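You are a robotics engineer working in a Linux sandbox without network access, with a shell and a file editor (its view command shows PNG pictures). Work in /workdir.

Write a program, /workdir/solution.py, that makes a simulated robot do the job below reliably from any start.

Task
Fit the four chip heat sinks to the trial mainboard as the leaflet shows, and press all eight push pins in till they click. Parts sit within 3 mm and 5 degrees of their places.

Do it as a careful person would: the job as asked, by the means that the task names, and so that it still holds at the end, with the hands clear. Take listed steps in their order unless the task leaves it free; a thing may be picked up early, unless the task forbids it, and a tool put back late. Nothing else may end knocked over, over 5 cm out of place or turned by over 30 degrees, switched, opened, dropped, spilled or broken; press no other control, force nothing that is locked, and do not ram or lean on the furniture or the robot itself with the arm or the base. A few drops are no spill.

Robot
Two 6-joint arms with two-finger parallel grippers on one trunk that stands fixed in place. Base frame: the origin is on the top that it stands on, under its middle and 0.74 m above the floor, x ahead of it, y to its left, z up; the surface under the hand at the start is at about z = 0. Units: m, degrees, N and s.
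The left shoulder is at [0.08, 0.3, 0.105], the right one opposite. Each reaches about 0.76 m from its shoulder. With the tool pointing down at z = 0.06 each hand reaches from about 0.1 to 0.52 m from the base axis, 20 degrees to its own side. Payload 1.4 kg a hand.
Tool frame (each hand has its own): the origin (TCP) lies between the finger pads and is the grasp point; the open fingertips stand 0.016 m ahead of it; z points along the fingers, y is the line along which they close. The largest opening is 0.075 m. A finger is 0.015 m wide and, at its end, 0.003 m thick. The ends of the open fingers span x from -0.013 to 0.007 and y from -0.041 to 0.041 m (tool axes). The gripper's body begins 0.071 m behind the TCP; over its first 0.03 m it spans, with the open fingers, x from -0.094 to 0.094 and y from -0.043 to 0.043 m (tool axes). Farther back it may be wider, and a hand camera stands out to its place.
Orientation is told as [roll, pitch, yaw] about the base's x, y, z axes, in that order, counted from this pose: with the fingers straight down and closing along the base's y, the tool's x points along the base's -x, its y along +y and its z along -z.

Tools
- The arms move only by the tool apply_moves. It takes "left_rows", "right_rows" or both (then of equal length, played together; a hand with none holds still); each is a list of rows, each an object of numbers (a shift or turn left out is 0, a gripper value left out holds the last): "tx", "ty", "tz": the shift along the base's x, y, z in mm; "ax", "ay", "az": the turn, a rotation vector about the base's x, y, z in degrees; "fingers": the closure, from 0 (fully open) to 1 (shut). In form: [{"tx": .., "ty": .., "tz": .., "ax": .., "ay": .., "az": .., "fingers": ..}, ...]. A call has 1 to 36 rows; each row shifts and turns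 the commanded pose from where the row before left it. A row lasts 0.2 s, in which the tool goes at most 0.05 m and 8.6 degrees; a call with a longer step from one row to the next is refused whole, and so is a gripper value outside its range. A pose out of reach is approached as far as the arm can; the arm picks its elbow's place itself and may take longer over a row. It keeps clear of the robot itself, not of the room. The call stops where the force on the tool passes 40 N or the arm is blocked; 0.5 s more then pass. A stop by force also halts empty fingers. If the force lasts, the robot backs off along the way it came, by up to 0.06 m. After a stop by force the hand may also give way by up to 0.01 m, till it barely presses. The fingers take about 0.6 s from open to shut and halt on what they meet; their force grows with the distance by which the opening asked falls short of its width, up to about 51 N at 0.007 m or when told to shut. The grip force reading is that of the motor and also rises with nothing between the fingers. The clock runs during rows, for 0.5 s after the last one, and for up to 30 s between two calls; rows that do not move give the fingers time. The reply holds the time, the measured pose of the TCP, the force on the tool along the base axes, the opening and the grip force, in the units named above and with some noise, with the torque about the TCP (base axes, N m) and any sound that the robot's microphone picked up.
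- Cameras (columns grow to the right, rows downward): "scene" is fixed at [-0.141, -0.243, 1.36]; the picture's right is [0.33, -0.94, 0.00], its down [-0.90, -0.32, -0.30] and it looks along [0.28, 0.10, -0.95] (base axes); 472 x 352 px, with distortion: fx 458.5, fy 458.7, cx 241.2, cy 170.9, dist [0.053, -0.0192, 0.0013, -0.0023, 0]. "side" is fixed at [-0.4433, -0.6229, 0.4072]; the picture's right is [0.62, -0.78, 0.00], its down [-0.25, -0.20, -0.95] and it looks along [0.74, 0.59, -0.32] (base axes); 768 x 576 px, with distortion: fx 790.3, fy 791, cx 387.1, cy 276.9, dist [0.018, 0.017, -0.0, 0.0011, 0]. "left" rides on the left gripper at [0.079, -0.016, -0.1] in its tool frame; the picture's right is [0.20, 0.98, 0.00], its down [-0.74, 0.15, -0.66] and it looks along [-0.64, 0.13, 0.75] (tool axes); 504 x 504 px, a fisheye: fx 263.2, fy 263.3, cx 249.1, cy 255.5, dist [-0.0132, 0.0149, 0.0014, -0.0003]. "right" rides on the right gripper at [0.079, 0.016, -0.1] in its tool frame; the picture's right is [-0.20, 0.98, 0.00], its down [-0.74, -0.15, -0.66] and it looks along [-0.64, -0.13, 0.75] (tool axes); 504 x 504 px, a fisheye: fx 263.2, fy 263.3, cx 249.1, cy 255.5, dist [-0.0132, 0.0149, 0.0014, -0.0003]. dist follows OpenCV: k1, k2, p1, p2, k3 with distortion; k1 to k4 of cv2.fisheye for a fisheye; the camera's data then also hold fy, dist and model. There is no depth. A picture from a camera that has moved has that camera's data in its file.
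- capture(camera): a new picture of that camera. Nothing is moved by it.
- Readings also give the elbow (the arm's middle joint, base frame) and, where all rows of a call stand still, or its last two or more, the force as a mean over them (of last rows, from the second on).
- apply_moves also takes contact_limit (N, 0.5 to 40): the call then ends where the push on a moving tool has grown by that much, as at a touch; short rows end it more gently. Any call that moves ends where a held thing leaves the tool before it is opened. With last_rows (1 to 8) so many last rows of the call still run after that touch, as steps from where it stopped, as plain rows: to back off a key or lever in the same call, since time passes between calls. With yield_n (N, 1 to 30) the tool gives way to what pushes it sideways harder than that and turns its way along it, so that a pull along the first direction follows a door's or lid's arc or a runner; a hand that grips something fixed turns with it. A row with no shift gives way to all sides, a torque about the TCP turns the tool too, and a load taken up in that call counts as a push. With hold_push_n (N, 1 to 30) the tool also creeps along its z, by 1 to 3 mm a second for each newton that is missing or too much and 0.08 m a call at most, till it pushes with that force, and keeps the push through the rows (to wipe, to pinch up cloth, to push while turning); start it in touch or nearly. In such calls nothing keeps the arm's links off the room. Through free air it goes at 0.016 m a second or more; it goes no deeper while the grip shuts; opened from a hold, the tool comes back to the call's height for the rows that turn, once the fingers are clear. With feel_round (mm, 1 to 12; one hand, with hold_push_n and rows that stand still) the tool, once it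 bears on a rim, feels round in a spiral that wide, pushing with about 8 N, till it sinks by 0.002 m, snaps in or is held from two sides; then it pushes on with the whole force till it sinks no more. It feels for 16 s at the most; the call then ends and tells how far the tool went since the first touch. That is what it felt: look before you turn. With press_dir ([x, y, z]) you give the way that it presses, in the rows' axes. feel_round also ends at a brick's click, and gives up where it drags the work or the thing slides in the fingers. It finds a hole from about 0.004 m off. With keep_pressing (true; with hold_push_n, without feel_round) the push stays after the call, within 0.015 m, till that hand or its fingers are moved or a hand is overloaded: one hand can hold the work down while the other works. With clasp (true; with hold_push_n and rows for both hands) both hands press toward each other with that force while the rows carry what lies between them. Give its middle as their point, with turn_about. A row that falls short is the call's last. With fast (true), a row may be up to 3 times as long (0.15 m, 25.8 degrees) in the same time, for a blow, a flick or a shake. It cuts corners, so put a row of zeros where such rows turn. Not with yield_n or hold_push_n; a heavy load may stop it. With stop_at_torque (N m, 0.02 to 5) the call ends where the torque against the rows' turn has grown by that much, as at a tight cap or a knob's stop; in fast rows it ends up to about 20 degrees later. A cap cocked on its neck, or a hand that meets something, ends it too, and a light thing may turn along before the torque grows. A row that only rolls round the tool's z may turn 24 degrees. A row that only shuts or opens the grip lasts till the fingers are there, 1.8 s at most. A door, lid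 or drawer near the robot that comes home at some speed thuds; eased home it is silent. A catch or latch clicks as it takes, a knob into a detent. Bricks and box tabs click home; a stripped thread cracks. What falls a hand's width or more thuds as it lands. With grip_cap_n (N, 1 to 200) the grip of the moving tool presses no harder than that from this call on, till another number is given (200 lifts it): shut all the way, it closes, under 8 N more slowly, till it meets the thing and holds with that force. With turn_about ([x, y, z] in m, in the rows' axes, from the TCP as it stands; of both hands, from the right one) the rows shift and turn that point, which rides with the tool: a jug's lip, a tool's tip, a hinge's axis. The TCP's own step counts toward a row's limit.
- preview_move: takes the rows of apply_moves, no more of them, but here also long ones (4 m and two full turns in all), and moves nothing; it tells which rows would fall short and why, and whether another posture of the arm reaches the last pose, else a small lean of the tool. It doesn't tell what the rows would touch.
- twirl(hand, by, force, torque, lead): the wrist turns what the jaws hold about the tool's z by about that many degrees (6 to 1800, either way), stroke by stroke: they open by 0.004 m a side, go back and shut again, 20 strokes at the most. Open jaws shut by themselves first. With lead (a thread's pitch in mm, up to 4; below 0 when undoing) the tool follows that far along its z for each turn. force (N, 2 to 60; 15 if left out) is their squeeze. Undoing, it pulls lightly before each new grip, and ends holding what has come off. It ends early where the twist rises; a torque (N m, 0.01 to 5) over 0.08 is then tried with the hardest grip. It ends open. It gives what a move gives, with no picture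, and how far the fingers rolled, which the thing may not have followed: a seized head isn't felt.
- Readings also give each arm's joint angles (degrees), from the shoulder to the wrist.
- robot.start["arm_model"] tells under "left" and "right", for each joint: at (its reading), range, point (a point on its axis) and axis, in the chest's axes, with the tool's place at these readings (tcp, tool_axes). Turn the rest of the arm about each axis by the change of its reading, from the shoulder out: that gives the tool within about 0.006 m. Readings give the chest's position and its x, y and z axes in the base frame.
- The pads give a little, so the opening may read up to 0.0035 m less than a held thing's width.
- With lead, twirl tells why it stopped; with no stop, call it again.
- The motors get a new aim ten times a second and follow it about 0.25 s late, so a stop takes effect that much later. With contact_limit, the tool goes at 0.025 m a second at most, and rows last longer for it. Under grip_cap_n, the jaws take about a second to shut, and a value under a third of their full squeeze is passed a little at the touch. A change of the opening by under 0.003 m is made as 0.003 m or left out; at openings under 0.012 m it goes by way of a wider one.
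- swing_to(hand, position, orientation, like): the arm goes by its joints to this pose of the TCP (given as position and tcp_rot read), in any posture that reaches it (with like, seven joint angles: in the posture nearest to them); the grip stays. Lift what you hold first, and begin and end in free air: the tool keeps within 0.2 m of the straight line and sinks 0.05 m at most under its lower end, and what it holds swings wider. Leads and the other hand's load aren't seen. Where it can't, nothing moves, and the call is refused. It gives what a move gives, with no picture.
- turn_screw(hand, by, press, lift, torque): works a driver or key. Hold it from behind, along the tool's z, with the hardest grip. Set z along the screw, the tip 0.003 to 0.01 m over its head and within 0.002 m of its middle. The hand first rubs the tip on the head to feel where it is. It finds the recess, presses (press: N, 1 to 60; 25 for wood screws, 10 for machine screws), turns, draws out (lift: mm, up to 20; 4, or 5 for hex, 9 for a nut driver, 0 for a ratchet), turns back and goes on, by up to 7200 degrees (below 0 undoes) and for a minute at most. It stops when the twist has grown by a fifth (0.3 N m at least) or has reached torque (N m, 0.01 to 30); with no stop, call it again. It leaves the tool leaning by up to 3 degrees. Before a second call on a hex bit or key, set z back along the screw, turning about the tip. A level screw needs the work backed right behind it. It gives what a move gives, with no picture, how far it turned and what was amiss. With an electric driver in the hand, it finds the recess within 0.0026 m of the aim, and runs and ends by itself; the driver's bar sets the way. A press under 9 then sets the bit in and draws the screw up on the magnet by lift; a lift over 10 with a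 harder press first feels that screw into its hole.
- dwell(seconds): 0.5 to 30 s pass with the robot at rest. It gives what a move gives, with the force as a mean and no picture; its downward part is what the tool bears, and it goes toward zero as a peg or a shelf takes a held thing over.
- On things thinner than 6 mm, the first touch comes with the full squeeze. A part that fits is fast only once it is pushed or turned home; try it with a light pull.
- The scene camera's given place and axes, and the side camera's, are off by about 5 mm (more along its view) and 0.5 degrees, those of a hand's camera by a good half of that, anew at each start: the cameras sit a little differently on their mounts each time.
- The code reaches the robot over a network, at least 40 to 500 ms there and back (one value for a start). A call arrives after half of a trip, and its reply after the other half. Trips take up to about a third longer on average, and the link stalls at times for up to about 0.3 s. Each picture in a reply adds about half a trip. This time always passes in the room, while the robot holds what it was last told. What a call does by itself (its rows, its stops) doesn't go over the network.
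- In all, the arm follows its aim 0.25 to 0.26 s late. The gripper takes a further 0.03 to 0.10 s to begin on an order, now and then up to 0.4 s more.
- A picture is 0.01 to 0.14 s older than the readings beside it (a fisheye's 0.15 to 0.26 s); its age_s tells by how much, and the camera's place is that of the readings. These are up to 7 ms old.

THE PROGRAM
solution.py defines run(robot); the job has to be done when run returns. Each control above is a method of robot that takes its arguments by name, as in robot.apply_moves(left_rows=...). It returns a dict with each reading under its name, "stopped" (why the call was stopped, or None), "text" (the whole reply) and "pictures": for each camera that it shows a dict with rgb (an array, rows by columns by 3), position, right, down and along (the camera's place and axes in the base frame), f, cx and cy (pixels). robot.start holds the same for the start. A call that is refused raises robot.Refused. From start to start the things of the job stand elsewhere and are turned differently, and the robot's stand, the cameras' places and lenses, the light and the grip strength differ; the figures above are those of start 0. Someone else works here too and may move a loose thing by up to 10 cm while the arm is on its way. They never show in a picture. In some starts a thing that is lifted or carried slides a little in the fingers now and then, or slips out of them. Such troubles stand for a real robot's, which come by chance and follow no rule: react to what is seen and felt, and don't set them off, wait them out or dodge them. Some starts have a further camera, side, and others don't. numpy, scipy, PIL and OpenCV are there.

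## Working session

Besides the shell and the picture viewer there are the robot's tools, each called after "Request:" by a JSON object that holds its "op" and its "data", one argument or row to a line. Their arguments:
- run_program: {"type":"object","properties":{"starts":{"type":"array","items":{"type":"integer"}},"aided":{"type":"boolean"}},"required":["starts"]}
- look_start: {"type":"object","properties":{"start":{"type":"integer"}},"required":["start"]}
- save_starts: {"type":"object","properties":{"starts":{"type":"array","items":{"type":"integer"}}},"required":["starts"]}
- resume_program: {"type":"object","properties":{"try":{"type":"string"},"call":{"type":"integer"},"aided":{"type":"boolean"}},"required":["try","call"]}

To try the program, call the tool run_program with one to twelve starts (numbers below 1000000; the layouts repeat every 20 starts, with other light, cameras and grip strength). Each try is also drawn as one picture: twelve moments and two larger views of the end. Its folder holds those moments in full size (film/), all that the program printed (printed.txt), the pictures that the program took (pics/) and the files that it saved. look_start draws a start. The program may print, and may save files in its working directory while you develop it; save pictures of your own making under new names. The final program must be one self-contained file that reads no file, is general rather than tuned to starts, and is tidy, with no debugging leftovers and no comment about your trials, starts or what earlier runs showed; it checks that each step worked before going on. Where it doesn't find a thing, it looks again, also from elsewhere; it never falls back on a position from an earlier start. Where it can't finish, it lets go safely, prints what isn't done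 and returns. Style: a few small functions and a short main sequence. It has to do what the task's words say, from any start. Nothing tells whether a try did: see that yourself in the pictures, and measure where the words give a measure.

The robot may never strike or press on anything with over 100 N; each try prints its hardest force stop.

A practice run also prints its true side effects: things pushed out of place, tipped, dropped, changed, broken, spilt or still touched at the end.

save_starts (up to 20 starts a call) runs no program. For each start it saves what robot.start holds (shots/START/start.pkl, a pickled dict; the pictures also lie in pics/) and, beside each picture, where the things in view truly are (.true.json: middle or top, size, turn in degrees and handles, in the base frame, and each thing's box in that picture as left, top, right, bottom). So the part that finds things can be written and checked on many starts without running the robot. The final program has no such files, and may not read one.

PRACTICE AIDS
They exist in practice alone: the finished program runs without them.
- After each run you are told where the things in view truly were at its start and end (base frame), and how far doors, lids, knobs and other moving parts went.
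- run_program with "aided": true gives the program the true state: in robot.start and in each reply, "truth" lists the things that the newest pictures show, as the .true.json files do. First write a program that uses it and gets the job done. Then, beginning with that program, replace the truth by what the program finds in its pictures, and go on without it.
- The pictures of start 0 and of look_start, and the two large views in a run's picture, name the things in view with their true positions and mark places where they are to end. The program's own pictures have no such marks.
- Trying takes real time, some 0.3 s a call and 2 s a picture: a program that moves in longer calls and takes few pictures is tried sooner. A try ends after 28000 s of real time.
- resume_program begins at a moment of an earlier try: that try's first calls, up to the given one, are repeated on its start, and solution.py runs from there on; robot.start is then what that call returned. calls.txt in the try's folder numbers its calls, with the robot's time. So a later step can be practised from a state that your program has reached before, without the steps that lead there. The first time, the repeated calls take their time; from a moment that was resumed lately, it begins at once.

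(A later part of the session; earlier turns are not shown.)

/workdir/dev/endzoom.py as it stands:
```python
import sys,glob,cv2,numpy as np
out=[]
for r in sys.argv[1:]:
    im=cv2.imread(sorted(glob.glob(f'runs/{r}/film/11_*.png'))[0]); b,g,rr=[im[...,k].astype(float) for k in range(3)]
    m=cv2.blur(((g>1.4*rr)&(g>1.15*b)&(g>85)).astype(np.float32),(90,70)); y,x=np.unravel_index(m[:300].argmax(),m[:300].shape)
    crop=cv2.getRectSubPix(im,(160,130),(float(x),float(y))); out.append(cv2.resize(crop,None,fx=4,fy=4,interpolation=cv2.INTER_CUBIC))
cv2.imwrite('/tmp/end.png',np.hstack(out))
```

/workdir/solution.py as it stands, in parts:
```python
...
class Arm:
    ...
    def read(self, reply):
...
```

```bash
cd /workdir && sed -n 1,40p solution.py; grep -n "#" solution.py | cut -c1-150; grep -n -i -E "trial|start [0-9]|earlier|debug|print\(|truth" solution.py | cut -c1-150; python - <<'E'
import ast
t=ast.parse(open('/workdir/solution.py').read())
f=[(n.end_lineno-n.lineno+1,n.name) for n in ast.walk(t) if isinstance(n,ast.FunctionDef)]
print(len(f),sorted(f)[-6:])
E
```

```text
"""Fits four chip heat sinks to a trial mainboard and presses in their eight push pins.

Poses are 4 x 4 matrices in the base frame; most functions also take stacks of them.
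"""
import re
from collections import namedtuple
from contextlib import suppress

import cv2
import numpy as np
from scipy import ndimage
from scipy.spatial.transform import Rotation

MM, DEG = 0.001, np.pi / 180
X, Y, Z = np.eye(3)
DOWN = np.diag([-1.0, 1.0, -1.0, 1.0])
SKEW = np.cross(np.eye(3), np.eye(3)[:, None]).reshape(3, 9)


class Trouble(Exception):
    """A step did not work out."""


# ---------------------------------------------------------------- geometry

def shift(vector):
    m = np.tile(np.eye(4), np.shape(vector)[:-1] + (1, 1))
    m[..., :3, 3] = vector
    return m


def spin(vector):
    """The turn by a rotation vector."""
    vector = np.asarray(vector, float)
    angle = norm(vector)[..., None, None] + 1e-12
    k = (vector @ SKEW).reshape(vector.shape + (3,)) / angle
    m = shift(0 * vector)
    m[..., :3, :3] += np.sin(angle) * k + (1 - np.cos(angle)) * k @ k
    return m

24:# ---------------------------------------------------------------- geometry
94:# ---------------------------------------------------------------- pictures
96:MAT = np.array([0.62, 0.84, 1.0])  # the colour of the table's mat in white light
232:# ---------------------------------------------------------------- shapes
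236:SINKS = {  # in the leaflet's order: seat on the board, one of the two holes, body
244:         "silver": [1, 0, -0.6], "rack": [0.4, -0.3, -0.7]}  # how each differs from the mat
245:HEAD, POINT = 4.5 * MM, 27.5 * MM  # a pin's ends, from the middle of its head
247:FINGER = np.array([  # cross-sections: z, least x, thickness
251:PINCH = np.array([-2, 0, 11.3]) * MM  # where the fingertips hold a pin's head
252:SLANT = 30 * DEG  # between an upright pin and the fingers, for the hand to have room beside a sink
253:SUNK = 11.5 * MM  # how far a fitted pin's point lies under the top of the ear
370:        rise = np.abs(lean) * (gaps / 2 + 3 * MM)  # for the lower fingertip to stay off the table
373:        hold = self.body[2] - rise - np.abs(lean) * width / 2  # how far the upper one comes down the side
422:        outline = (-4, 5, 4, 5, 5), (18, 1.6, 24.5, 1.6, 5), (24.5, 1.6, 27, 0.7, 1)  # head, shaft and point
496:# ---------------------------------------------------------------- arms
503:GIVE = 1 / np.array([80, 80, 80, 10, 10, 10]) + SAG  # of the joints, per newton metre
525:        self.errors = np.zeros(24)  # six each: joint offsets, joint sag, camera mount, base
738:# ---------------------------------------------------------------- the bench
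743:SHELF = np.array([0.5, 0.41])  # x and z of its lower front edge, at their least
744:PLATE = np.array([0.078, 0.204, 0.005])  # under each arm
745:POLE = (0, 0.05, 0.068), (-0.012, 0.048, 1)  # x, radius and height of the foot and the mast between the arms
746:LOW, TALL = 0.03, 0.09  # the height that is allowed for small things of unknown shape; that of a carton
972:# ---------------------------------------------------------------- calibration
1109:# ---------------------------------------------------------------- finding the parts
1308:# ---------------------------------------------------------------- planning grasps
1310:NO, POOR, FAIR, GOOD = -99.0, -3.0, 2.0, 2.7  # marks for the room and reach that a move has
1409:# ---------------------------------------------------------------- handling
1412:NUDGES = np.c_[[0, 1.3, -1.3, 0, 0, 2.4, -2.4], [0, 0, 0, 1.2, -1.2, 0, 0], [0] * 7] * MM  # round a missed hole
1510:    arm.failed_grasps.append(thing.rest(thing.place) @ grasp)  # until the part is held
1518:    if thing.kind == "pin" and gap > POINT + HEAD and inv(grasp)[0, 3] > 2 * MM:  # down beside a wall, then up to it
1607:# ---------------------------------------------------------------- sinks
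1662:# ---------------------------------------------------------------- pins
1664:STATION = np.radians([68, -16, 132, 20, 95, -93])  # where a hand shows its pin to the other one
1665:BARB = 5 * MM  # how far above its place a pin stands until it clicks
1666:DRIFT = np.array([-1.0, 0, -0.4]) * MM  # how far the head creeps in the fingers as the pin swings
1796:# ---------------------------------------------------------------- the job
1807:        if way.thing.held[2, 2] > 0.8:  # held along the fingers, it topples when it is let go
1:"""Fits four chip heat sinks to a trial mainboard and presses in their eight push pins.
569:        """How far the joints stay from their stops, which come the earlier the more a link stands off its motor."""
1854:        print("Trouble:", trouble)
1872:    print(f"Not fitted: {left}" if left else "All four sinks are seated and all eight pins have clicked.")
196 [(21, 'seat_sink'), (22, 'fetch'), (22, 'route'), (23, 'set_down'), (25, 'fit'), (26, 'calibrate')]
```

Request:
{"op": "run_program", "data": {
  "starts": [152,153,154,155,156]
}}

```text
start 152: the program ran to its end; ended at 1295 s after 725 calls; force stops 0; side effects: none; picture: runs/110_start152/film.png
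truly, at the start (base frame, m): chip heat sink middle [0.369, -0.029, 0.013], turned -32.0 degrees; chip heat sink middle [0.498, 0.097, 0.009], turned -177.0 degrees; chip heat sink middle [0.171, -0.182, 0.012], turned 166.0 degrees; chip heat sink middle [0.176, -0.041, 0.008], turned 152.0 degrees; push pin middle [0.251, -0.421, 0.004], turned -74.0 degrees; push pin middle [0.216, -0.373, 0.004], turned 137.0 degrees; push pin middle [0.419, -0.392, 0.007], turned -119.0 degrees; push pin middle [0.494, -0.383, 0.004], turned -58.0 degrees; push pin middle [0.264, -0.477, 0.004], turned 27.0 degrees; push pin middle [0.291, -0.625, 0.004], turned 92.0 degrees; push pin middle [0.503, -0.236, 0.004], turned -5.0 degrees; push pin middle [0.31, -0.418, 0.004], turned 10.0 degrees; carton middle [0.48, 0.275, 0.045], turned 0.0 degrees; trial mainboard leaflet middle [0.624, -0.24, 0.133], turned -90.0 degrees; carton middle [0.48, 0.505, 0.045], turned 0.0 degrees; slide-on fan middle [0.468, 0.72, 0.042], turned -90.0 degrees
truly, at the end (base frame, m): chip heat sink middle [0.4, -0.192, 0.026], turned -90.0 degrees; chip heat sink middle [0.402, -0.31, 0.022], turned -90.0 degrees; chip heat sink middle [0.318, -0.186, 0.025], turned -90.0 degrees; chip heat sink middle [0.32, -0.304, 0.021], turned -90.0 degrees; push pin middle [0.316, -0.155, 0.021], turned -171.0 degrees; push pin middle [0.409, -0.23, 0.021], turned -75.0 degrees; push pin middle [0.391, -0.154, 0.021], turned -172.0 degrees; push pin middle [0.32, -0.262, 0.021], turned 113.0 degrees; push pin middle [0.398, -0.343, 0.021], turned -108.0 degrees; push pin middle [0.32, -0.217, 0.021], turned -82.0 degrees; push pin middle [0.406, -0.277, 0.021], turned 113.0 degrees; push pin middle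 [0.32, -0.346, 0.021], turned -81.0 degrees; fin pack middle [0.285, 0.725, 0.01], turned -90.0 degrees; fin pack middle [0.373, 0.725, 0.01], turned -90.0 degrees; carton middle [0.48, 0.505, 0.045], turned 0.0 degrees; slide-on fan middle [0.468, 0.72, 0.042], turned -90.0 degrees
All four sinks are seated and all eight pins have clicked.

start 153: the program ran to its end; ended at 1579 s after 891 calls; force stops 0; side effects: none; picture: runs/110_start153/film.png
truly, at the start (base frame, m): chip heat sink middle [0.417, 0.309, 0.013], turned 179.0 degrees; chip heat sink middle [0.45, 0.132, 0.009], turned -140.0 degrees; chip heat sink middle [0.206, 0.178, 0.012], turned -155.0 degrees; chip heat sink middle [0.326, 0.128, 0.008], turned -135.0 degrees; push pin middle [0.119, -0.132, 0.004], turned 17.0 degrees; push pin middle [0.467, -0.402, 0.004], turned 94.0 degrees; push pin middle [0.227, -0.263, 0.004], turned -107.0 degrees; push pin middle [0.247, -0.207, 0.004], turned -75.0 degrees; push pin middle [0.139, -0.052, 0.004], turned -86.0 degrees; push pin middle [0.406, -0.257, 0.004], turned 159.0 degrees; push pin middle [0.257, -0.122, 0.01], turned -125.0 degrees; push pin middle [0.39, -0.182, 0.011], turned -20.0 degrees; carton middle [0.48, 0.475, 0.045], turned 0.0 degrees; carton middle [0.48, -0.555, 0.045], turned 0.0 degrees; trial mainboard leaflet middle [0.611, -0.042, 0.133], turned -90.0 degrees; carton middle [0.48, 0.705, 0.045], turned 0.0 degrees
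truly, at the end (base frame, m): chip heat sink middle [0.4, 0.008, 0.026], turned 90.0 degrees; chip heat sink middle [0.402, -0.11, 0.022], turned -90.0 degrees; chip heat sink middle [0.318, 0.014, 0.025], turned 90.0 degrees; chip heat sink middle [0.32, -0.104, 0.021], turned 90.0 degrees; push pin middle [0.406, -0.077, 0.021], turned 173.0 degrees; push pin middle [0.32, -0.062, 0.021], turned -37.0 degrees; push pin middle [0.32, -0.146, 0.021], turned 75.0 degrees; push pin middle [0.398, -0.143, 0.021], turned -82.0 degrees; push pin middle [0.32, -0.017, 0.021], turned -105.0 degrees; push pin middle [0.409, -0.03, 0.021], turned -75.0 degrees; push pin middle [0.316, 0.045, 0.021], turned 173.0 degrees; push pin middle [0.391, 0.046, 0.021], turned 113.0 degrees; carton middle [0.48, -0.555, 0.045], turned 0.0 degrees; carton middle [0.48, 0.475, 0.045], turned 0.0 degrees; carton middle [0.48, 0.705, 0.045], turned 0.0 degrees; fin pack middle [0.285, 0.925, 0.01], turned -90.0 degrees
Trouble: the silver part is no longer where it was
Trouble: stopped in row 4 (left hand): the held thing left the tool; the commanded pose is now the measured one
All four sinks are seated and all eight pins have clicked.

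start 154: the program ran to its end; ended at 1800 s after 781 calls; force stops 0; side effects: none; picture: runs/110_start154/film.png
truly, at the start (base frame, m): chip heat sink middle [0.384, 0.174, 0.013], turned 74.0 degrees; chip heat sink middle [0.17, 0.077, 0.009], turned -55.0 degrees; chip heat sink middle [0.402, 0.301, 0.012], turned -137.0 degrees; chip heat sink middle [0.23, 0.262, 0.008], turned 12.0 degrees; push pin middle [0.49, -0.299, 0.004], turned -69.0 degrees; push pin middle [0.226, -0.152, 0.004], turned 48.0 degrees; push pin middle [0.388, -0.192, 0.008], turned -78.0 degrees; push pin middle [0.41, -0.25, 0.004], turned 171.0 degrees; push pin middle [0.275, -0.318, 0.004], turned -109.0 degrees; push pin middle [0.428, -0.353, 0.004], turned -19.0 degrees; push pin middle [0.265, -0.224, 0.004], turned 50.0 degrees; push pin middle [0.257, -0.087, 0.01], turned 173.0 degrees; carton middle [0.48, 0.475, 0.045], turned 0.0 degrees; carton middle [0.48, -0.555, 0.045], turned 0.0 degrees; trial mainboard leaflet middle [0.599, -0.039, 0.133], turned -94.0 degrees; carton middle [0.48, 0.705, 0.045], turned 0.0 degrees
truly, at the end (base frame, m): chip heat sink middle [0.4, 0.008, 0.026], turned 90.0 degrees; chip heat sink middle [0.402, -0.11, 0.022], turned -90.0 degrees; chip heat sink middle [0.318, 0.014, 0.025], turned 90.0 degrees; chip heat sink middle [0.32, -0.104, 0.021], turned -90.0 degrees; push pin middle [0.32, -0.146, 0.021], turned 74.0 degrees; push pin middle [0.391, 0.046, 0.021], turned 45.0 degrees; push pin middle [0.316, 0.045, 0.021], turned -173.0 degrees; push pin middle [0.398, -0.143, 0.021], turned -67.0 degrees; push pin middle [0.409, -0.03, 0.021], turned -75.0 degrees; push pin middle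 [0.32, -0.062, 0.021], turned 75.0 degrees; push pin middle [0.406, -0.077, 0.021], turned 112.0 degrees; carton middle [0.48, -0.555, 0.045], turned 0.0 degrees; carton middle [0.48, 0.475, 0.045], turned 0.0 degrees; carton middle [0.48, 0.705, 0.045], turned 0.0 degrees; fin pack middle [0.285, 0.925, 0.01], turned -90.0 degrees
All four sinks are seated and all eight pins have clicked.

start 155: the program ran to its end; ended at 1679 s after 815 calls; force stops 0; side effects: none; picture: runs/110_start155/film.png
truly, at the start (base frame, m): chip heat sink middle [0.495, 0.302, 0.013], turned -29.0 degrees; chip heat sink middle [0.185, 0.324, 0.009], turned 25.0 degrees; chip heat sink middle [0.207, 0.188, 0.012], turned -8.0 degrees; chip heat sink middle [0.343, 0.145, 0.008], turned -78.0 degrees; push pin middle [0.27, 0.041, 0.012], turned 106.0 degrees; push pin middle [0.421, -0.352, 0.004], turned -109.0 degrees; push pin middle [0.458, -0.248, 0.004], turned -46.0 degrees; push pin middle [0.331, -0.459, 0.004], turned 84.0 degrees; push pin middle [0.495, 0.028, 0.004], turned 39.0 degrees; push pin middle [0.474, -0.078, 0.004], turned 11.0 degrees; push pin middle [0.171, -0.167, 0.004], turned -114.0 degrees; push pin middle [0.266, -0.323, 0.004], turned -104.0 degrees; carton middle [0.48, 0.475, 0.045], turned 0.0 degrees; carton middle [0.48, -0.555, 0.045], turned 0.0 degrees; trial mainboard leaflet middle [0.624, -0.04, 0.133], turned -90.0 degrees; carton middle [0.48, 0.705, 0.045], turned 0.0 degrees
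truly, at the end (base frame, m): chip heat sink middle [0.4, 0.008, 0.026], turned -90.0 degrees; chip heat sink middle [0.402, -0.11, 0.022], turned 91.0 degrees; chip heat sink middle [0.318, 0.014, 0.025], turned -90.0 degrees; chip heat sink middle [0.32, -0.104, 0.021], turned -90.0 degrees; push pin middle [0.391, 0.046, 0.021], turned -172.0 degrees; push pin middle [0.406, -0.077, 0.021], turned 73.0 degrees; push pin middle [0.32, -0.062, 0.021], turned 126.0 degrees; push pin middle [0.32, -0.146, 0.021], turned -37.0 degrees; push pin middle [0.32, -0.017, 0.021], turned 179.0 degrees; push pin middle [0.398, -0.143, 0.021], turned 105.0 degrees; push pin middle [0.316, 0.045, 0.021], turned 150.0 degrees; push pin middle [0.409, -0.03, 0.021], turned -75.0 degrees; carton middle [0.48, -0.555, 0.045], turned 0.0 degrees; carton middle [0.48, 0.475, 0.045], turned 0.0 degrees; carton middle [0.48, 0.705, 0.045], turned 0.0 degrees
All four sinks are seated and all eight pins have clicked.

start 156: the program ran to its end; ended at 1531 s after 733 calls; force stops 1, the hardest at 40 N; side effects: none; picture: runs/110_start156/film.png
truly, at the start (base frame, m): chip heat sink middle [0.181, 0.208, 0.013], turned -127.0 degrees; chip heat sink middle [0.325, 0.382, 0.009], turned -138.0 degrees; chip heat sink middle [0.368, 0.54, 0.012], turned 171.0 degrees; chip heat sink middle [0.205, 0.426, 0.008], turned -3.0 degrees; push pin middle [0.197, -0.232, 0.004], turned 172.0 degrees; push pin middle [0.264, -0.193, 0.004], turned -123.0 degrees; push pin middle [0.213, -0.044, 0.004], turned 132.0 degrees; push pin middle [0.516, -0.082, 0.004], turned -37.0 degrees; push pin middle [0.228, 0.239, 0.004], turned 174.0 degrees; push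 pin middle [0.21, 0.011, 0.004], turned 102.0 degrees; push pin middle [0.442, -0.092, 0.004], turned 56.0 degrees; push pin middle [0.344, 0.005, 0.004], turned -103.0 degrees; carton middle [0.48, -0.355, 0.045], turned 0.0 degrees; trial mainboard leaflet middle [0.625, 0.176, 0.133], turned -91.0 degrees; carton middle [0.48, 0.675, 0.045], turned 0.0 degrees
truly, at the end (base frame, m): chip heat sink middle [0.4, 0.208, 0.026], turned 90.0 degrees; chip heat sink middle [0.402, 0.09, 0.022], turned 90.0 degrees; chip heat sink middle [0.318, 0.214, 0.025], turned 90.0 degrees; chip heat sink middle [0.32, 0.096, 0.021], turned -90.0 degrees; push pin middle [0.406, 0.123, 0.021], turned -105.0 degrees; push pin middle [0.398, 0.057, 0.021], turned -105.0 degrees; push pin middle [0.409, 0.17, 0.021], turned -90.0 degrees; push pin middle [0.32, 0.138, 0.021], turned -172.0 degrees; push pin middle [0.316, 0.245, 0.021], turned -15.0 degrees; push pin middle [0.391, 0.246, 0.021], turned 74.0 degrees; push pin middle [0.32, 0.183, 0.021], turned -106.0 degrees; push pin middle [0.32, 0.054, 0.021], turned -44.0 degrees; carton middle [0.48, 0.675, 0.045], turned 0.0 degrees; carton middle [0.48, -0.355, 0.045], turned 0.0 degrees
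All four sinks are seated and all eight pins have clicked.
```

Request:
{"op": "run_program", "data": {
  "starts": [158,159,160,161]
}}

```text
start 158: the program ran to its end; ended at 1995 s after 1007 calls; force stops 0; side effects: none; picture: runs/111_start158/film.png
truly, at the start (base frame, m): chip heat sink middle [0.43, 0.225, 0.013], turned -19.0 degrees; chip heat sink middle [0.359, 0.373, 0.009], turned 109.0 degrees; chip heat sink middle [0.274, 0.392, 0.012], turned -90.0 degrees; chip heat sink middle [0.251, 0.227, 0.008], turned 135.0 degrees; push pin middle [0.416, -0.204, 0.004], turned 87.0 degrees; push pin middle [0.481, 0.071, 0.004], turned -66.0 degrees; push pin middle [0.501, 0.016, 0.004], turned -54.0 degrees; push pin middle [0.479, -0.012, 0.004], turned -124.0 degrees; push pin middle [0.268, 0.09, 0.011], turned 142.0 degrees; push pin middle [0.203, -0.109, 0.004], turned -177.0 degrees; push pin middle [0.429, -0.272, 0.004], turned -37.0 degrees; push pin middle [0.351, -0.299, 0.004], turned -2.0 degrees; carton middle [0.48, -0.455, 0.045], turned 0.0 degrees; carton middle [0.48, 0.575, 0.045], turned 0.0 degrees; trial mainboard leaflet middle [0.624, 0.06, 0.133], turned -90.0 degrees
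truly, at the end (base frame, m): chip heat sink middle [0.4, 0.108, 0.026], turned -90.0 degrees; chip heat sink middle [0.402, -0.01, 0.022], turned -90.0 degrees; chip heat sink middle [0.318, 0.114, 0.025], turned -90.0 degrees; chip heat sink middle [0.32, -0.004, 0.021], turned 90.0 degrees; push pin middle [0.32, 0.083, 0.021], turned -128.0 degrees; push pin middle [0.32, 0.038, 0.021], turned 112.0 degrees; push pin middle [0.406, 0.023, 0.021], turned -158.0 degrees; push pin middle [0.409, 0.07, 0.021], turned 172.0 degrees; push pin middle [0.391, 0.146, 0.021], turned 75.0 degrees; push pin middle [0.398, -0.043, 0.021], turned -113.0 degrees; push pin middle [0.32, -0.046, 0.021], turned -142.0 degrees; carton middle [0.48, 0.575, 0.045], turned 0.0 degrees; carton middle [0.48, -0.455, 0.045], turned 0.0 degrees; carton middle [0.48, 0.805, 0.045], turned 0.0 degrees
Trouble: the right arm cannot go straight there
All four sinks are seated and all eight pins have clicked.

start 159: the program ran to its end; ended at 1720 s after 915 calls; force stops 0; side effects: none; picture: runs/111_start159/film.png
truly, at the start (base frame, m): chip heat sink middle [0.399, 0.158, 0.013], turned -64.0 degrees; chip heat sink middle [0.346, 0.283, 0.009], turned -132.0 degrees; chip heat sink middle [0.151, 0.088, 0.012], turned -22.0 degrees; chip heat sink middle [0.248, 0.183, 0.008], turned 12.0 degrees; push pin middle [0.476, -0.222, 0.004], turned 179.0 degrees; push pin middle [0.396, 0.377, 0.004], turned -86.0 degrees; push pin middle [0.435, -0.323, 0.004], turned -46.0 degrees; push pin middle [0.157, -0.213, 0.004], turned -12.0 degrees; push pin middle [0.218, -0.209, 0.004], turned -50.0 degrees; push pin middle [0.308, -0.417, 0.004],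 turned -67.0 degrees; push pin middle [0.306, -0.175, 0.011], turned -179.0 degrees; push pin middle [0.432, -0.232, 0.004], turned -31.0 degrees; carton middle [0.48, 0.475, 0.045], turned 0.0 degrees; carton middle [0.48, -0.555, 0.045], turned 0.0 degrees; trial mainboard leaflet middle [0.624, -0.04, 0.133], turned -90.0 degrees; carton middle [0.48, 0.705, 0.045], turned 0.0 degrees
truly, at the end (base frame, m): chip heat sink middle [0.4, 0.008, 0.026], turned -90.0 degrees; chip heat sink middle [0.402, -0.11, 0.022], turned 91.0 degrees; chip heat sink middle [0.318, 0.014, 0.025], turned -90.0 degrees; chip heat sink middle [0.32, -0.104, 0.021], turned 90.0 degrees; push pin middle [0.391, 0.046, 0.021], turned -173.0 degrees; push pin middle [0.32, -0.062, 0.021], turned 45.0 degrees; push pin middle [0.32, -0.017, 0.021], turned -106.0 degrees; push pin middle [0.398, -0.143, 0.021], turned -172.0 degrees; push pin middle [0.316, 0.045, 0.021], turned 173.0 degrees; push pin middle [0.32, -0.146, 0.021], turned -106.0 degrees; push pin middle [0.409, -0.03, 0.021], turned -105.0 degrees; push pin middle [0.406, -0.077, 0.021], turned 74.0 degrees; carton middle [0.48, -0.555, 0.045], turned 0.0 degrees; carton middle [0.48, 0.475, 0.045], turned 0.0 degrees; carton middle [0.48, 0.705, 0.045], turned 0.0 degrees; fin pack middle [0.285, 0.925, 0.01], turned -90.0 degrees
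Trouble: the pin part is no longer where it was
All four sinks are seated and all eight pins have clicked.

start 160: the program ran to its end; ended at 1946 s after 1058 calls; force stops 0; side effects: none; picture: runs/111_start160/film.png
truly, at the start (base frame, m): chip heat sink middle [0.396, 0.153, 0.013], turned 8.0 degrees; chip heat sink middle [0.203, 0.183, 0.009], turned -162.0 degrees; chip heat sink middle [0.372, 0.257, 0.012], turned -73.0 degrees; chip heat sink middle [0.184, 0.016, 0.008], turned 129.0 degrees; push pin middle [0.3, -0.411, 0.004], turned 80.0 degrees; push pin middle [0.268, -0.121, 0.011], turned -170.0 degrees; push pin middle [0.173, -0.417, 0.004], turned 114.0 degrees; push pin middle [0.219, -0.079, 0.004], turned -164.0 degrees; push pin middle [0.452, -0.029, 0.011], turned -84.0 degrees; push pin middle [0.479, -0.202, 0.004], turned -40.0 degrees; push pin middle [0.272, -0.221, 0.004], turned -63.0 degrees; push pin middle [0.157, -0.091, 0.004], turned -47.0 degrees; carton middle [0.48, 0.475, 0.045], turned 0.0 degrees; carton middle [0.48, -0.555, 0.045], turned 0.0 degrees; trial mainboard leaflet middle [0.607, 0.068, 0.133], turned -95.0 degrees; carton middle [0.48, 0.705, 0.045], turned 0.0 degrees
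truly, at the end (base frame, m): chip heat sink middle [0.4, 0.008, 0.026], turned -90.0 degrees; chip heat sink middle [0.402, -0.11, 0.022], turned -90.0 degrees; chip heat sink middle [0.318, 0.014, 0.025], turned -90.0 degrees; chip heat sink middle [0.32, -0.104, 0.021], turned 90.0 degrees; push pin middle [0.32, -0.062, 0.021], turned 29.0 degrees; push pin middle [0.409, -0.03, 0.021], turned -165.0 degrees; push pin middle [0.32, -0.017, 0.021], turned -82.0 degrees; push pin middle [0.391, 0.046, 0.021], turned 105.0 degrees; push pin middle [0.398, -0.143, 0.021], turned 22.0 degrees; push pin middle [0.32, -0.146, 0.021], turned 45.0 degrees; push pin middle [0.406, -0.077, 0.021], turned 149.0 degrees; push pin middle [0.316, 0.045, 0.021], turned 157.0 degrees; carton middle [0.48, -0.555, 0.045], turned 0.0 degrees; carton middle [0.48, 0.475, 0.045], turned 0.0 degrees; carton middle [0.48, 0.705, 0.045], turned 0.0 degrees
Trouble: the robot does not let the right arm go that way
Trouble: stopped in row 17 (left hand): the held thing left the tool; the commanded pose is now the measured one
All four sinks are seated and all eight pins have clicked.

start 161: the program ran to its end; ended at 1395 s after 737 calls; force stops 0; side effects: none; picture: runs/111_start161/film.png
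truly, at the start (base frame, m): chip heat sink middle [0.493, 0.402, 0.013], turned 66.0 degrees; chip heat sink middle [0.287, 0.311, 0.009], turned -8.0 degrees; chip heat sink middle [0.215, 0.424, 0.012], turned 17.0 degrees; chip heat sink middle [0.226, 0.054, 0.008], turned -105.0 degrees; push pin middle [0.275, -0.144, 0.004], turned 26.0 degrees; push pin middle [0.201, -0.29, 0.004], turned 23.0 degrees; push pin middle [0.281, -0.295, 0.004], turned 120.0 degrees; push pin middle [0.478, -0.213, 0.004], turned -106.0 degrees; push pin middle [0.334, -0.124, 0.004], turned -58.0 degrees; push pin middle [0.185, -0.051, 0.004], turned -146.0 degrees; push pin middle [0.156, -0.169, 0.004], turned -4.0 degrees; push pin middle [0.434, -0.106, 0.004], turned 158.0 degrees; carton middle [0.48, -0.455, 0.045], turned 0.0 degrees; trial mainboard leaflet middle [0.596, 0.077, 0.133], turned -87.0 degrees; carton middle [0.48, 0.575, 0.045], turned 0.0 degrees
truly, at the end (base frame, m): chip heat sink middle [0.4, 0.108, 0.026], turned 90.0 degrees; chip heat sink middle [0.402, -0.01, 0.022], turned -89.0 degrees; chip heat sink middle [0.318, 0.114, 0.025], turned 90.0 degrees; chip heat sink middle [0.32, -0.004, 0.021], turned -90.0 degrees; push pin middle [0.398, -0.043, 0.021], turned -150.0 degrees; push pin middle [0.32, -0.046, 0.021], turned -61.0 degrees; push pin middle [0.32, 0.038, 0.021], turned 143.0 degrees; push pin middle [0.32, 0.083, 0.021], turned -97.0 degrees; push pin middle [0.409, 0.07, 0.021], turned -75.0 degrees; push pin middle [0.391, 0.146, 0.021], turned -53.0 degrees; push pin middle [0.316, 0.145, 0.021], turned 73.0 degrees; push pin middle [0.406, 0.023, 0.021], turned 159.0 degrees; carton middle [0.48, 0.575, 0.045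], turned 0.0 degrees; carton middle [0.48, -0.455, 0.045], turned 0.0 degrees; carton middle [0.48, 0.805, 0.045], turned 0.0 degrees
All four sinks are seated and all eight pins have clicked.
```

```bash
cd /workdir && python - <<'E'
L=[l.split() for l in open('/workdir/runs/110_start156/calls.txt')]
t0=0;s='';rows=[]
for n,t,_,k in L:
    n=int(n);t=float(t)
    if k[0]=='a': s+=f'{t-t0:.1f} '
    elif k[0]=='s': s+='s '
    elif k[0]=='c': rows.append(s); s=f'{n}C '
    else: s+='P'
    t0=t
rows.append(s)
print('\n'.join(r for r in rows if len(r.split())>8 and r.split()[1] in ('1.6','1.7','1.8')))
E
```

```text
223C 1.7 1.5 1.5 1.5 1.5 1.4 2.3 1.3 1.5 2.1 
251C 1.8 1.5 1.5 1.5 1.4 1.5 2.7 1.3 1.5 2.1 
277C 1.7 1.5 1.5 1.5 1.5 2.0 1.3 1.5 2.1 
325C 1.8 1.4 1.6 1.8 1.9 1.9 1.8 1.5 1.4 2.3 4.3 P1.2 6.0 s 
377C 1.7 1.6 1.6 1.8 1.9 1.8 1.3 1.5 2.3 3.5 P1.3 5.0 s 
424C 1.8 1.5 1.8 1.9 1.7 1.7 1.5 1.5 2.3 9.6 s 1.5 P1.2 6.9 s 
475C 1.8 1.4 1.6 1.4 1.6 1.7 3.3 2.4 1.3 1.3 1.6 2.3 3.0 P1.3 5.0 s 
524C 1.7 1.5 1.5 1.5 1.5 1.5 1.5 1.7 3.1 2.3 1.5 1.3 2.1 2.5 P1.4 5.7 s 
573C 1.8 1.5 1.9 2.7 2.3 2.1 1.6 1.5 2.1 P2.1 P1.3 2.7 s 
646C 1.7 1.5 1.5 1.5 1.5 1.5 1.5 2.1 2.3 2.2 1.5 1.6 2.1 PP1.3 5.3 s 
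722C 1.8 1.5 2.1 2.5 2.2 1.5 1.5 2.1 1.7 7.8 s 
```

```bash
cd /workdir && python dev/endzoom.py 110_start154 111_start158 && cat > solution.py <<'E'
def run(robot):
    s=robot.start
    print(s["stopped"], s["left_position"], s["left_force"], s["right_position"], s["right_force"])
E
```

```text
(no output)
```

View /tmp/end.png

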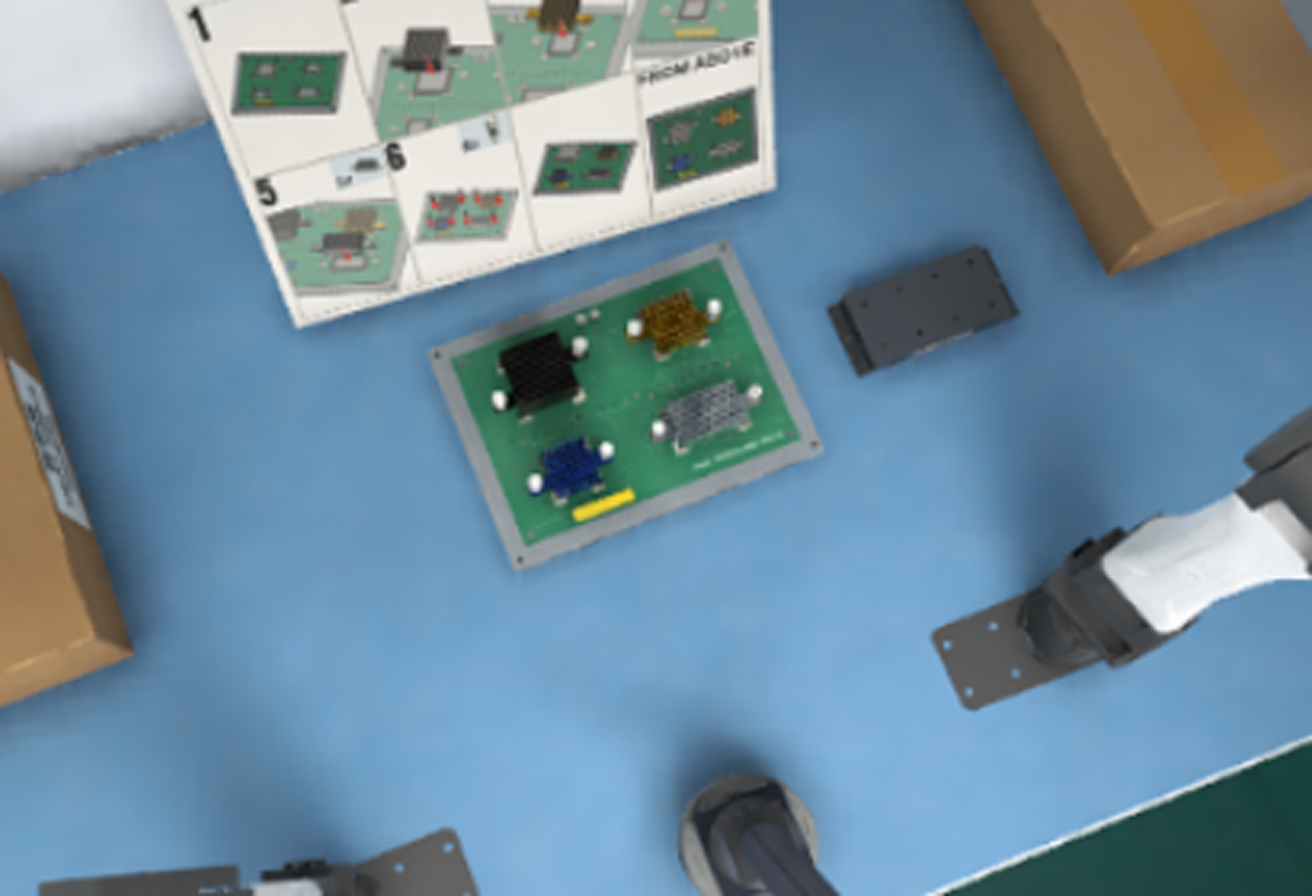

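Request:
{"op": "resume_program", "data": {
  "try": "110_start156",
  "call": 484,
  "aided": true
}}

```text
start 156: the program ran to its end; ended at 1045 s after 0 calls; force stops 1, the hardest at 40 N; side effects: pp pin6 is still touched; picture: runs/112_start156/film.png
truly, at the start (base frame, m): chip heat sink middle [0.181, 0.208, 0.013], turned -127.0 degrees; chip heat sink middle [0.325, 0.382, 0.009], turned -138.0 degrees; chip heat sink middle [0.368, 0.54, 0.012], turned 171.0 degrees; chip heat sink middle [0.205, 0.426, 0.008], turned -3.0 degrees; push pin middle [0.197, -0.232, 0.004], turned 172.0 degrees; push pin middle [0.264, -0.193, 0.004], turned -123.0 degrees; push pin middle [0.213, -0.044, 0.004], turned 132.0 degrees; push pin middle [0.516, -0.082, 0.004], turned -37.0 degrees; push pin middle [0.228, 0.239, 0.004], turned 174.0 degrees; push pin middle [0.21, 0.011, 0.004], turned 102.0 degrees; push pin middle [0.442, -0.092, 0.004], turned 56.0 degrees; push pin middle [0.344, 0.005, 0.004], turned -103.0 degrees; carton middle [0.48, -0.355, 0.045], turned 0.0 degrees; trial mainboard leaflet middle [0.625, 0.176, 0.133], turned -91.0 degrees; carton middle [0.48, 0.675, 0.045], turned 0.0 degrees
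truly, at the end (base frame, m): chip heat sink middle [0.4, 0.208, 0.026], turned 90.0 degrees; chip heat sink middle [0.402, 0.09, 0.022], turned 90.0 degrees; chip heat sink middle [0.318, 0.214, 0.025], turned 90.0 degrees; chip heat sink middle [0.32, 0.096, 0.021], turned -90.0 degrees; push pin middle [0.197, -0.232, 0.004], turned 172.0 degrees; push pin middle [0.264, -0.193, 0.004], turned -123.0 degrees; push pin middle [0.409, 0.17, 0.021], turned -90.0 degrees; push pin middle [0.516, -0.082, 0.004], turned -37.0 degrees; push pin middle [0.316, 0.245, 0.021], turned -15.0 degrees; push pin middle [0.391, 0.246, 0.021], turned 74.0 degrees; push pin middle [0.32, 0.183, 0.021], turned -105.0 degrees; push pin middle [0.344, 0.005, 0.004], turned -103.0 degrees; trial mainboard leaflet middle [0.625, 0.176, 0.133], turned -91.0 degrees; carton middle [0.48, 0.675, 0.045], turned 0.0 degrees
stopped in row 1 (right hand): the force on the tool passed its limit at 40 N (the readings are from after the stop); the commanded pose is now the measured one [0.137, 0.5988, 0.2045] [0.0, -0.2, -0.3] [0.3194, 0.1835, 0.0467] [-0.6, -0.1, 1.3]
```

```bash
cd /workdir && cp dev/final_v5.py solution.py && for r in 102_start157 109_start146 110_start156 111_start161; do cmp solution.py runs/$r/solution.py && echo "same as $r"; done; python - <<'E'
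import cv2,glob
im=cv2.imread(glob.glob('/workdir/runs/110_start154/film/11_*.png')[0])
cv2.imwrite('/tmp/end.png',cv2.resize(im[20:300,150:560],None,fx=3.2,fy=3.2,interpolation=cv2.INTER_CUBIC))
E
for r in runs/102_* runs/109_* runs/110_* runs/111_*; do echo "$r: $(grep -c Trouble $r/printed.txt) troubles, $(grep -c 'left the tool' $r/printed.txt) drops, $(grep -c 'no longer' $r/printed.txt) not-there; $(tail -1 $r/printed.txt | cut -c1-30)"; done
```

```text
same as 102_start157
same as 109_start146
same as 110_start156
same as 111_start161
runs/102_start142: 0 troubles, 0 drops, 0 not-there; All four sinks are seated and 
runs/102_start143: 0 troubles, 0 drops, 0 not-there; All four sinks are seated and 
runs/102_start144: 1 troubles, 0 drops, 0 not-there; All four sinks are seated and 
runs/102_start145: 0 troubles, 0 drops, 0 not-there; All four sinks are seated and 
runs/102_start157: 0 troubles, 0 drops, 0 not-there; All four sinks are seated and 
runs/102_start177: 0 troubles, 0 drops, 0 not-there; All four sinks are seated and 
runs/109_start146: 3 troubles, 1 drops, 1 not-there; All four sinks are seated and 
runs/109_start147: 2 troubles, 1 drops, 1 not-there; All four sinks are seated and 
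runs/109_start148: 2 troubles, 0 drops, 1 not-there; All four sinks are seated and 
runs/109_start149: 0 troubles, 0 drops, 0 not-there; All four sinks are seated and 
runs/109_start150: 0 troubles, 0 drops, 0 not-there; All four sinks are seated and 
runs/109_start151: 0 troubles, 0 drops, 0 not-there; All four sinks are seated and 
runs/110_start152: 0 troubles, 0 drops, 0 not-there; All four sinks are seated and 
runs/110_start153: 2 troubles, 1 drops, 1 not-there; All four sinks are seated and 
runs/110_start154: 0 troubles, 0 drops, 0 not-there; All four sinks are seated and 
runs/110_start155: 0 troubles, 0 drops, 0 not-there; All four sinks are seated and 
runs/110_start156: 0 troubles, 0 drops, 0 not-there; All four sinks are seated and 
runs/111_start158: 1 troubles, 0 drops, 0 not-there; All four sinks are seated and 
runs/111_start159: 1 troubles, 0 drops, 1 not-there; All four sinks are seated and 
runs/111_start160: 2 troubles, 1 drops, 0 not-there; All four sinks are seated and 
runs/111_start161: 0 troubles, 0 drops, 0 not-there; All four sinks are seated and 
```

View /tmp/end.png

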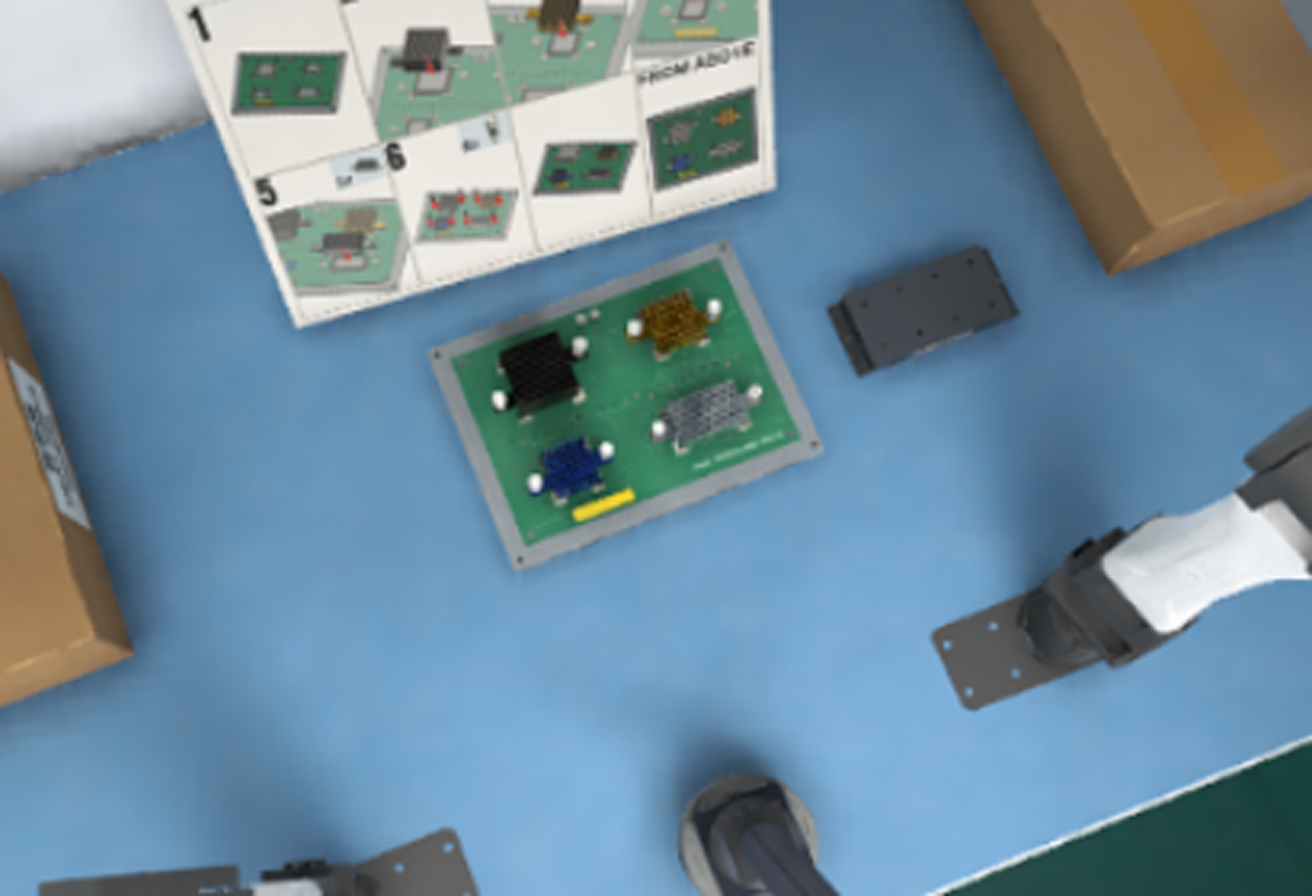

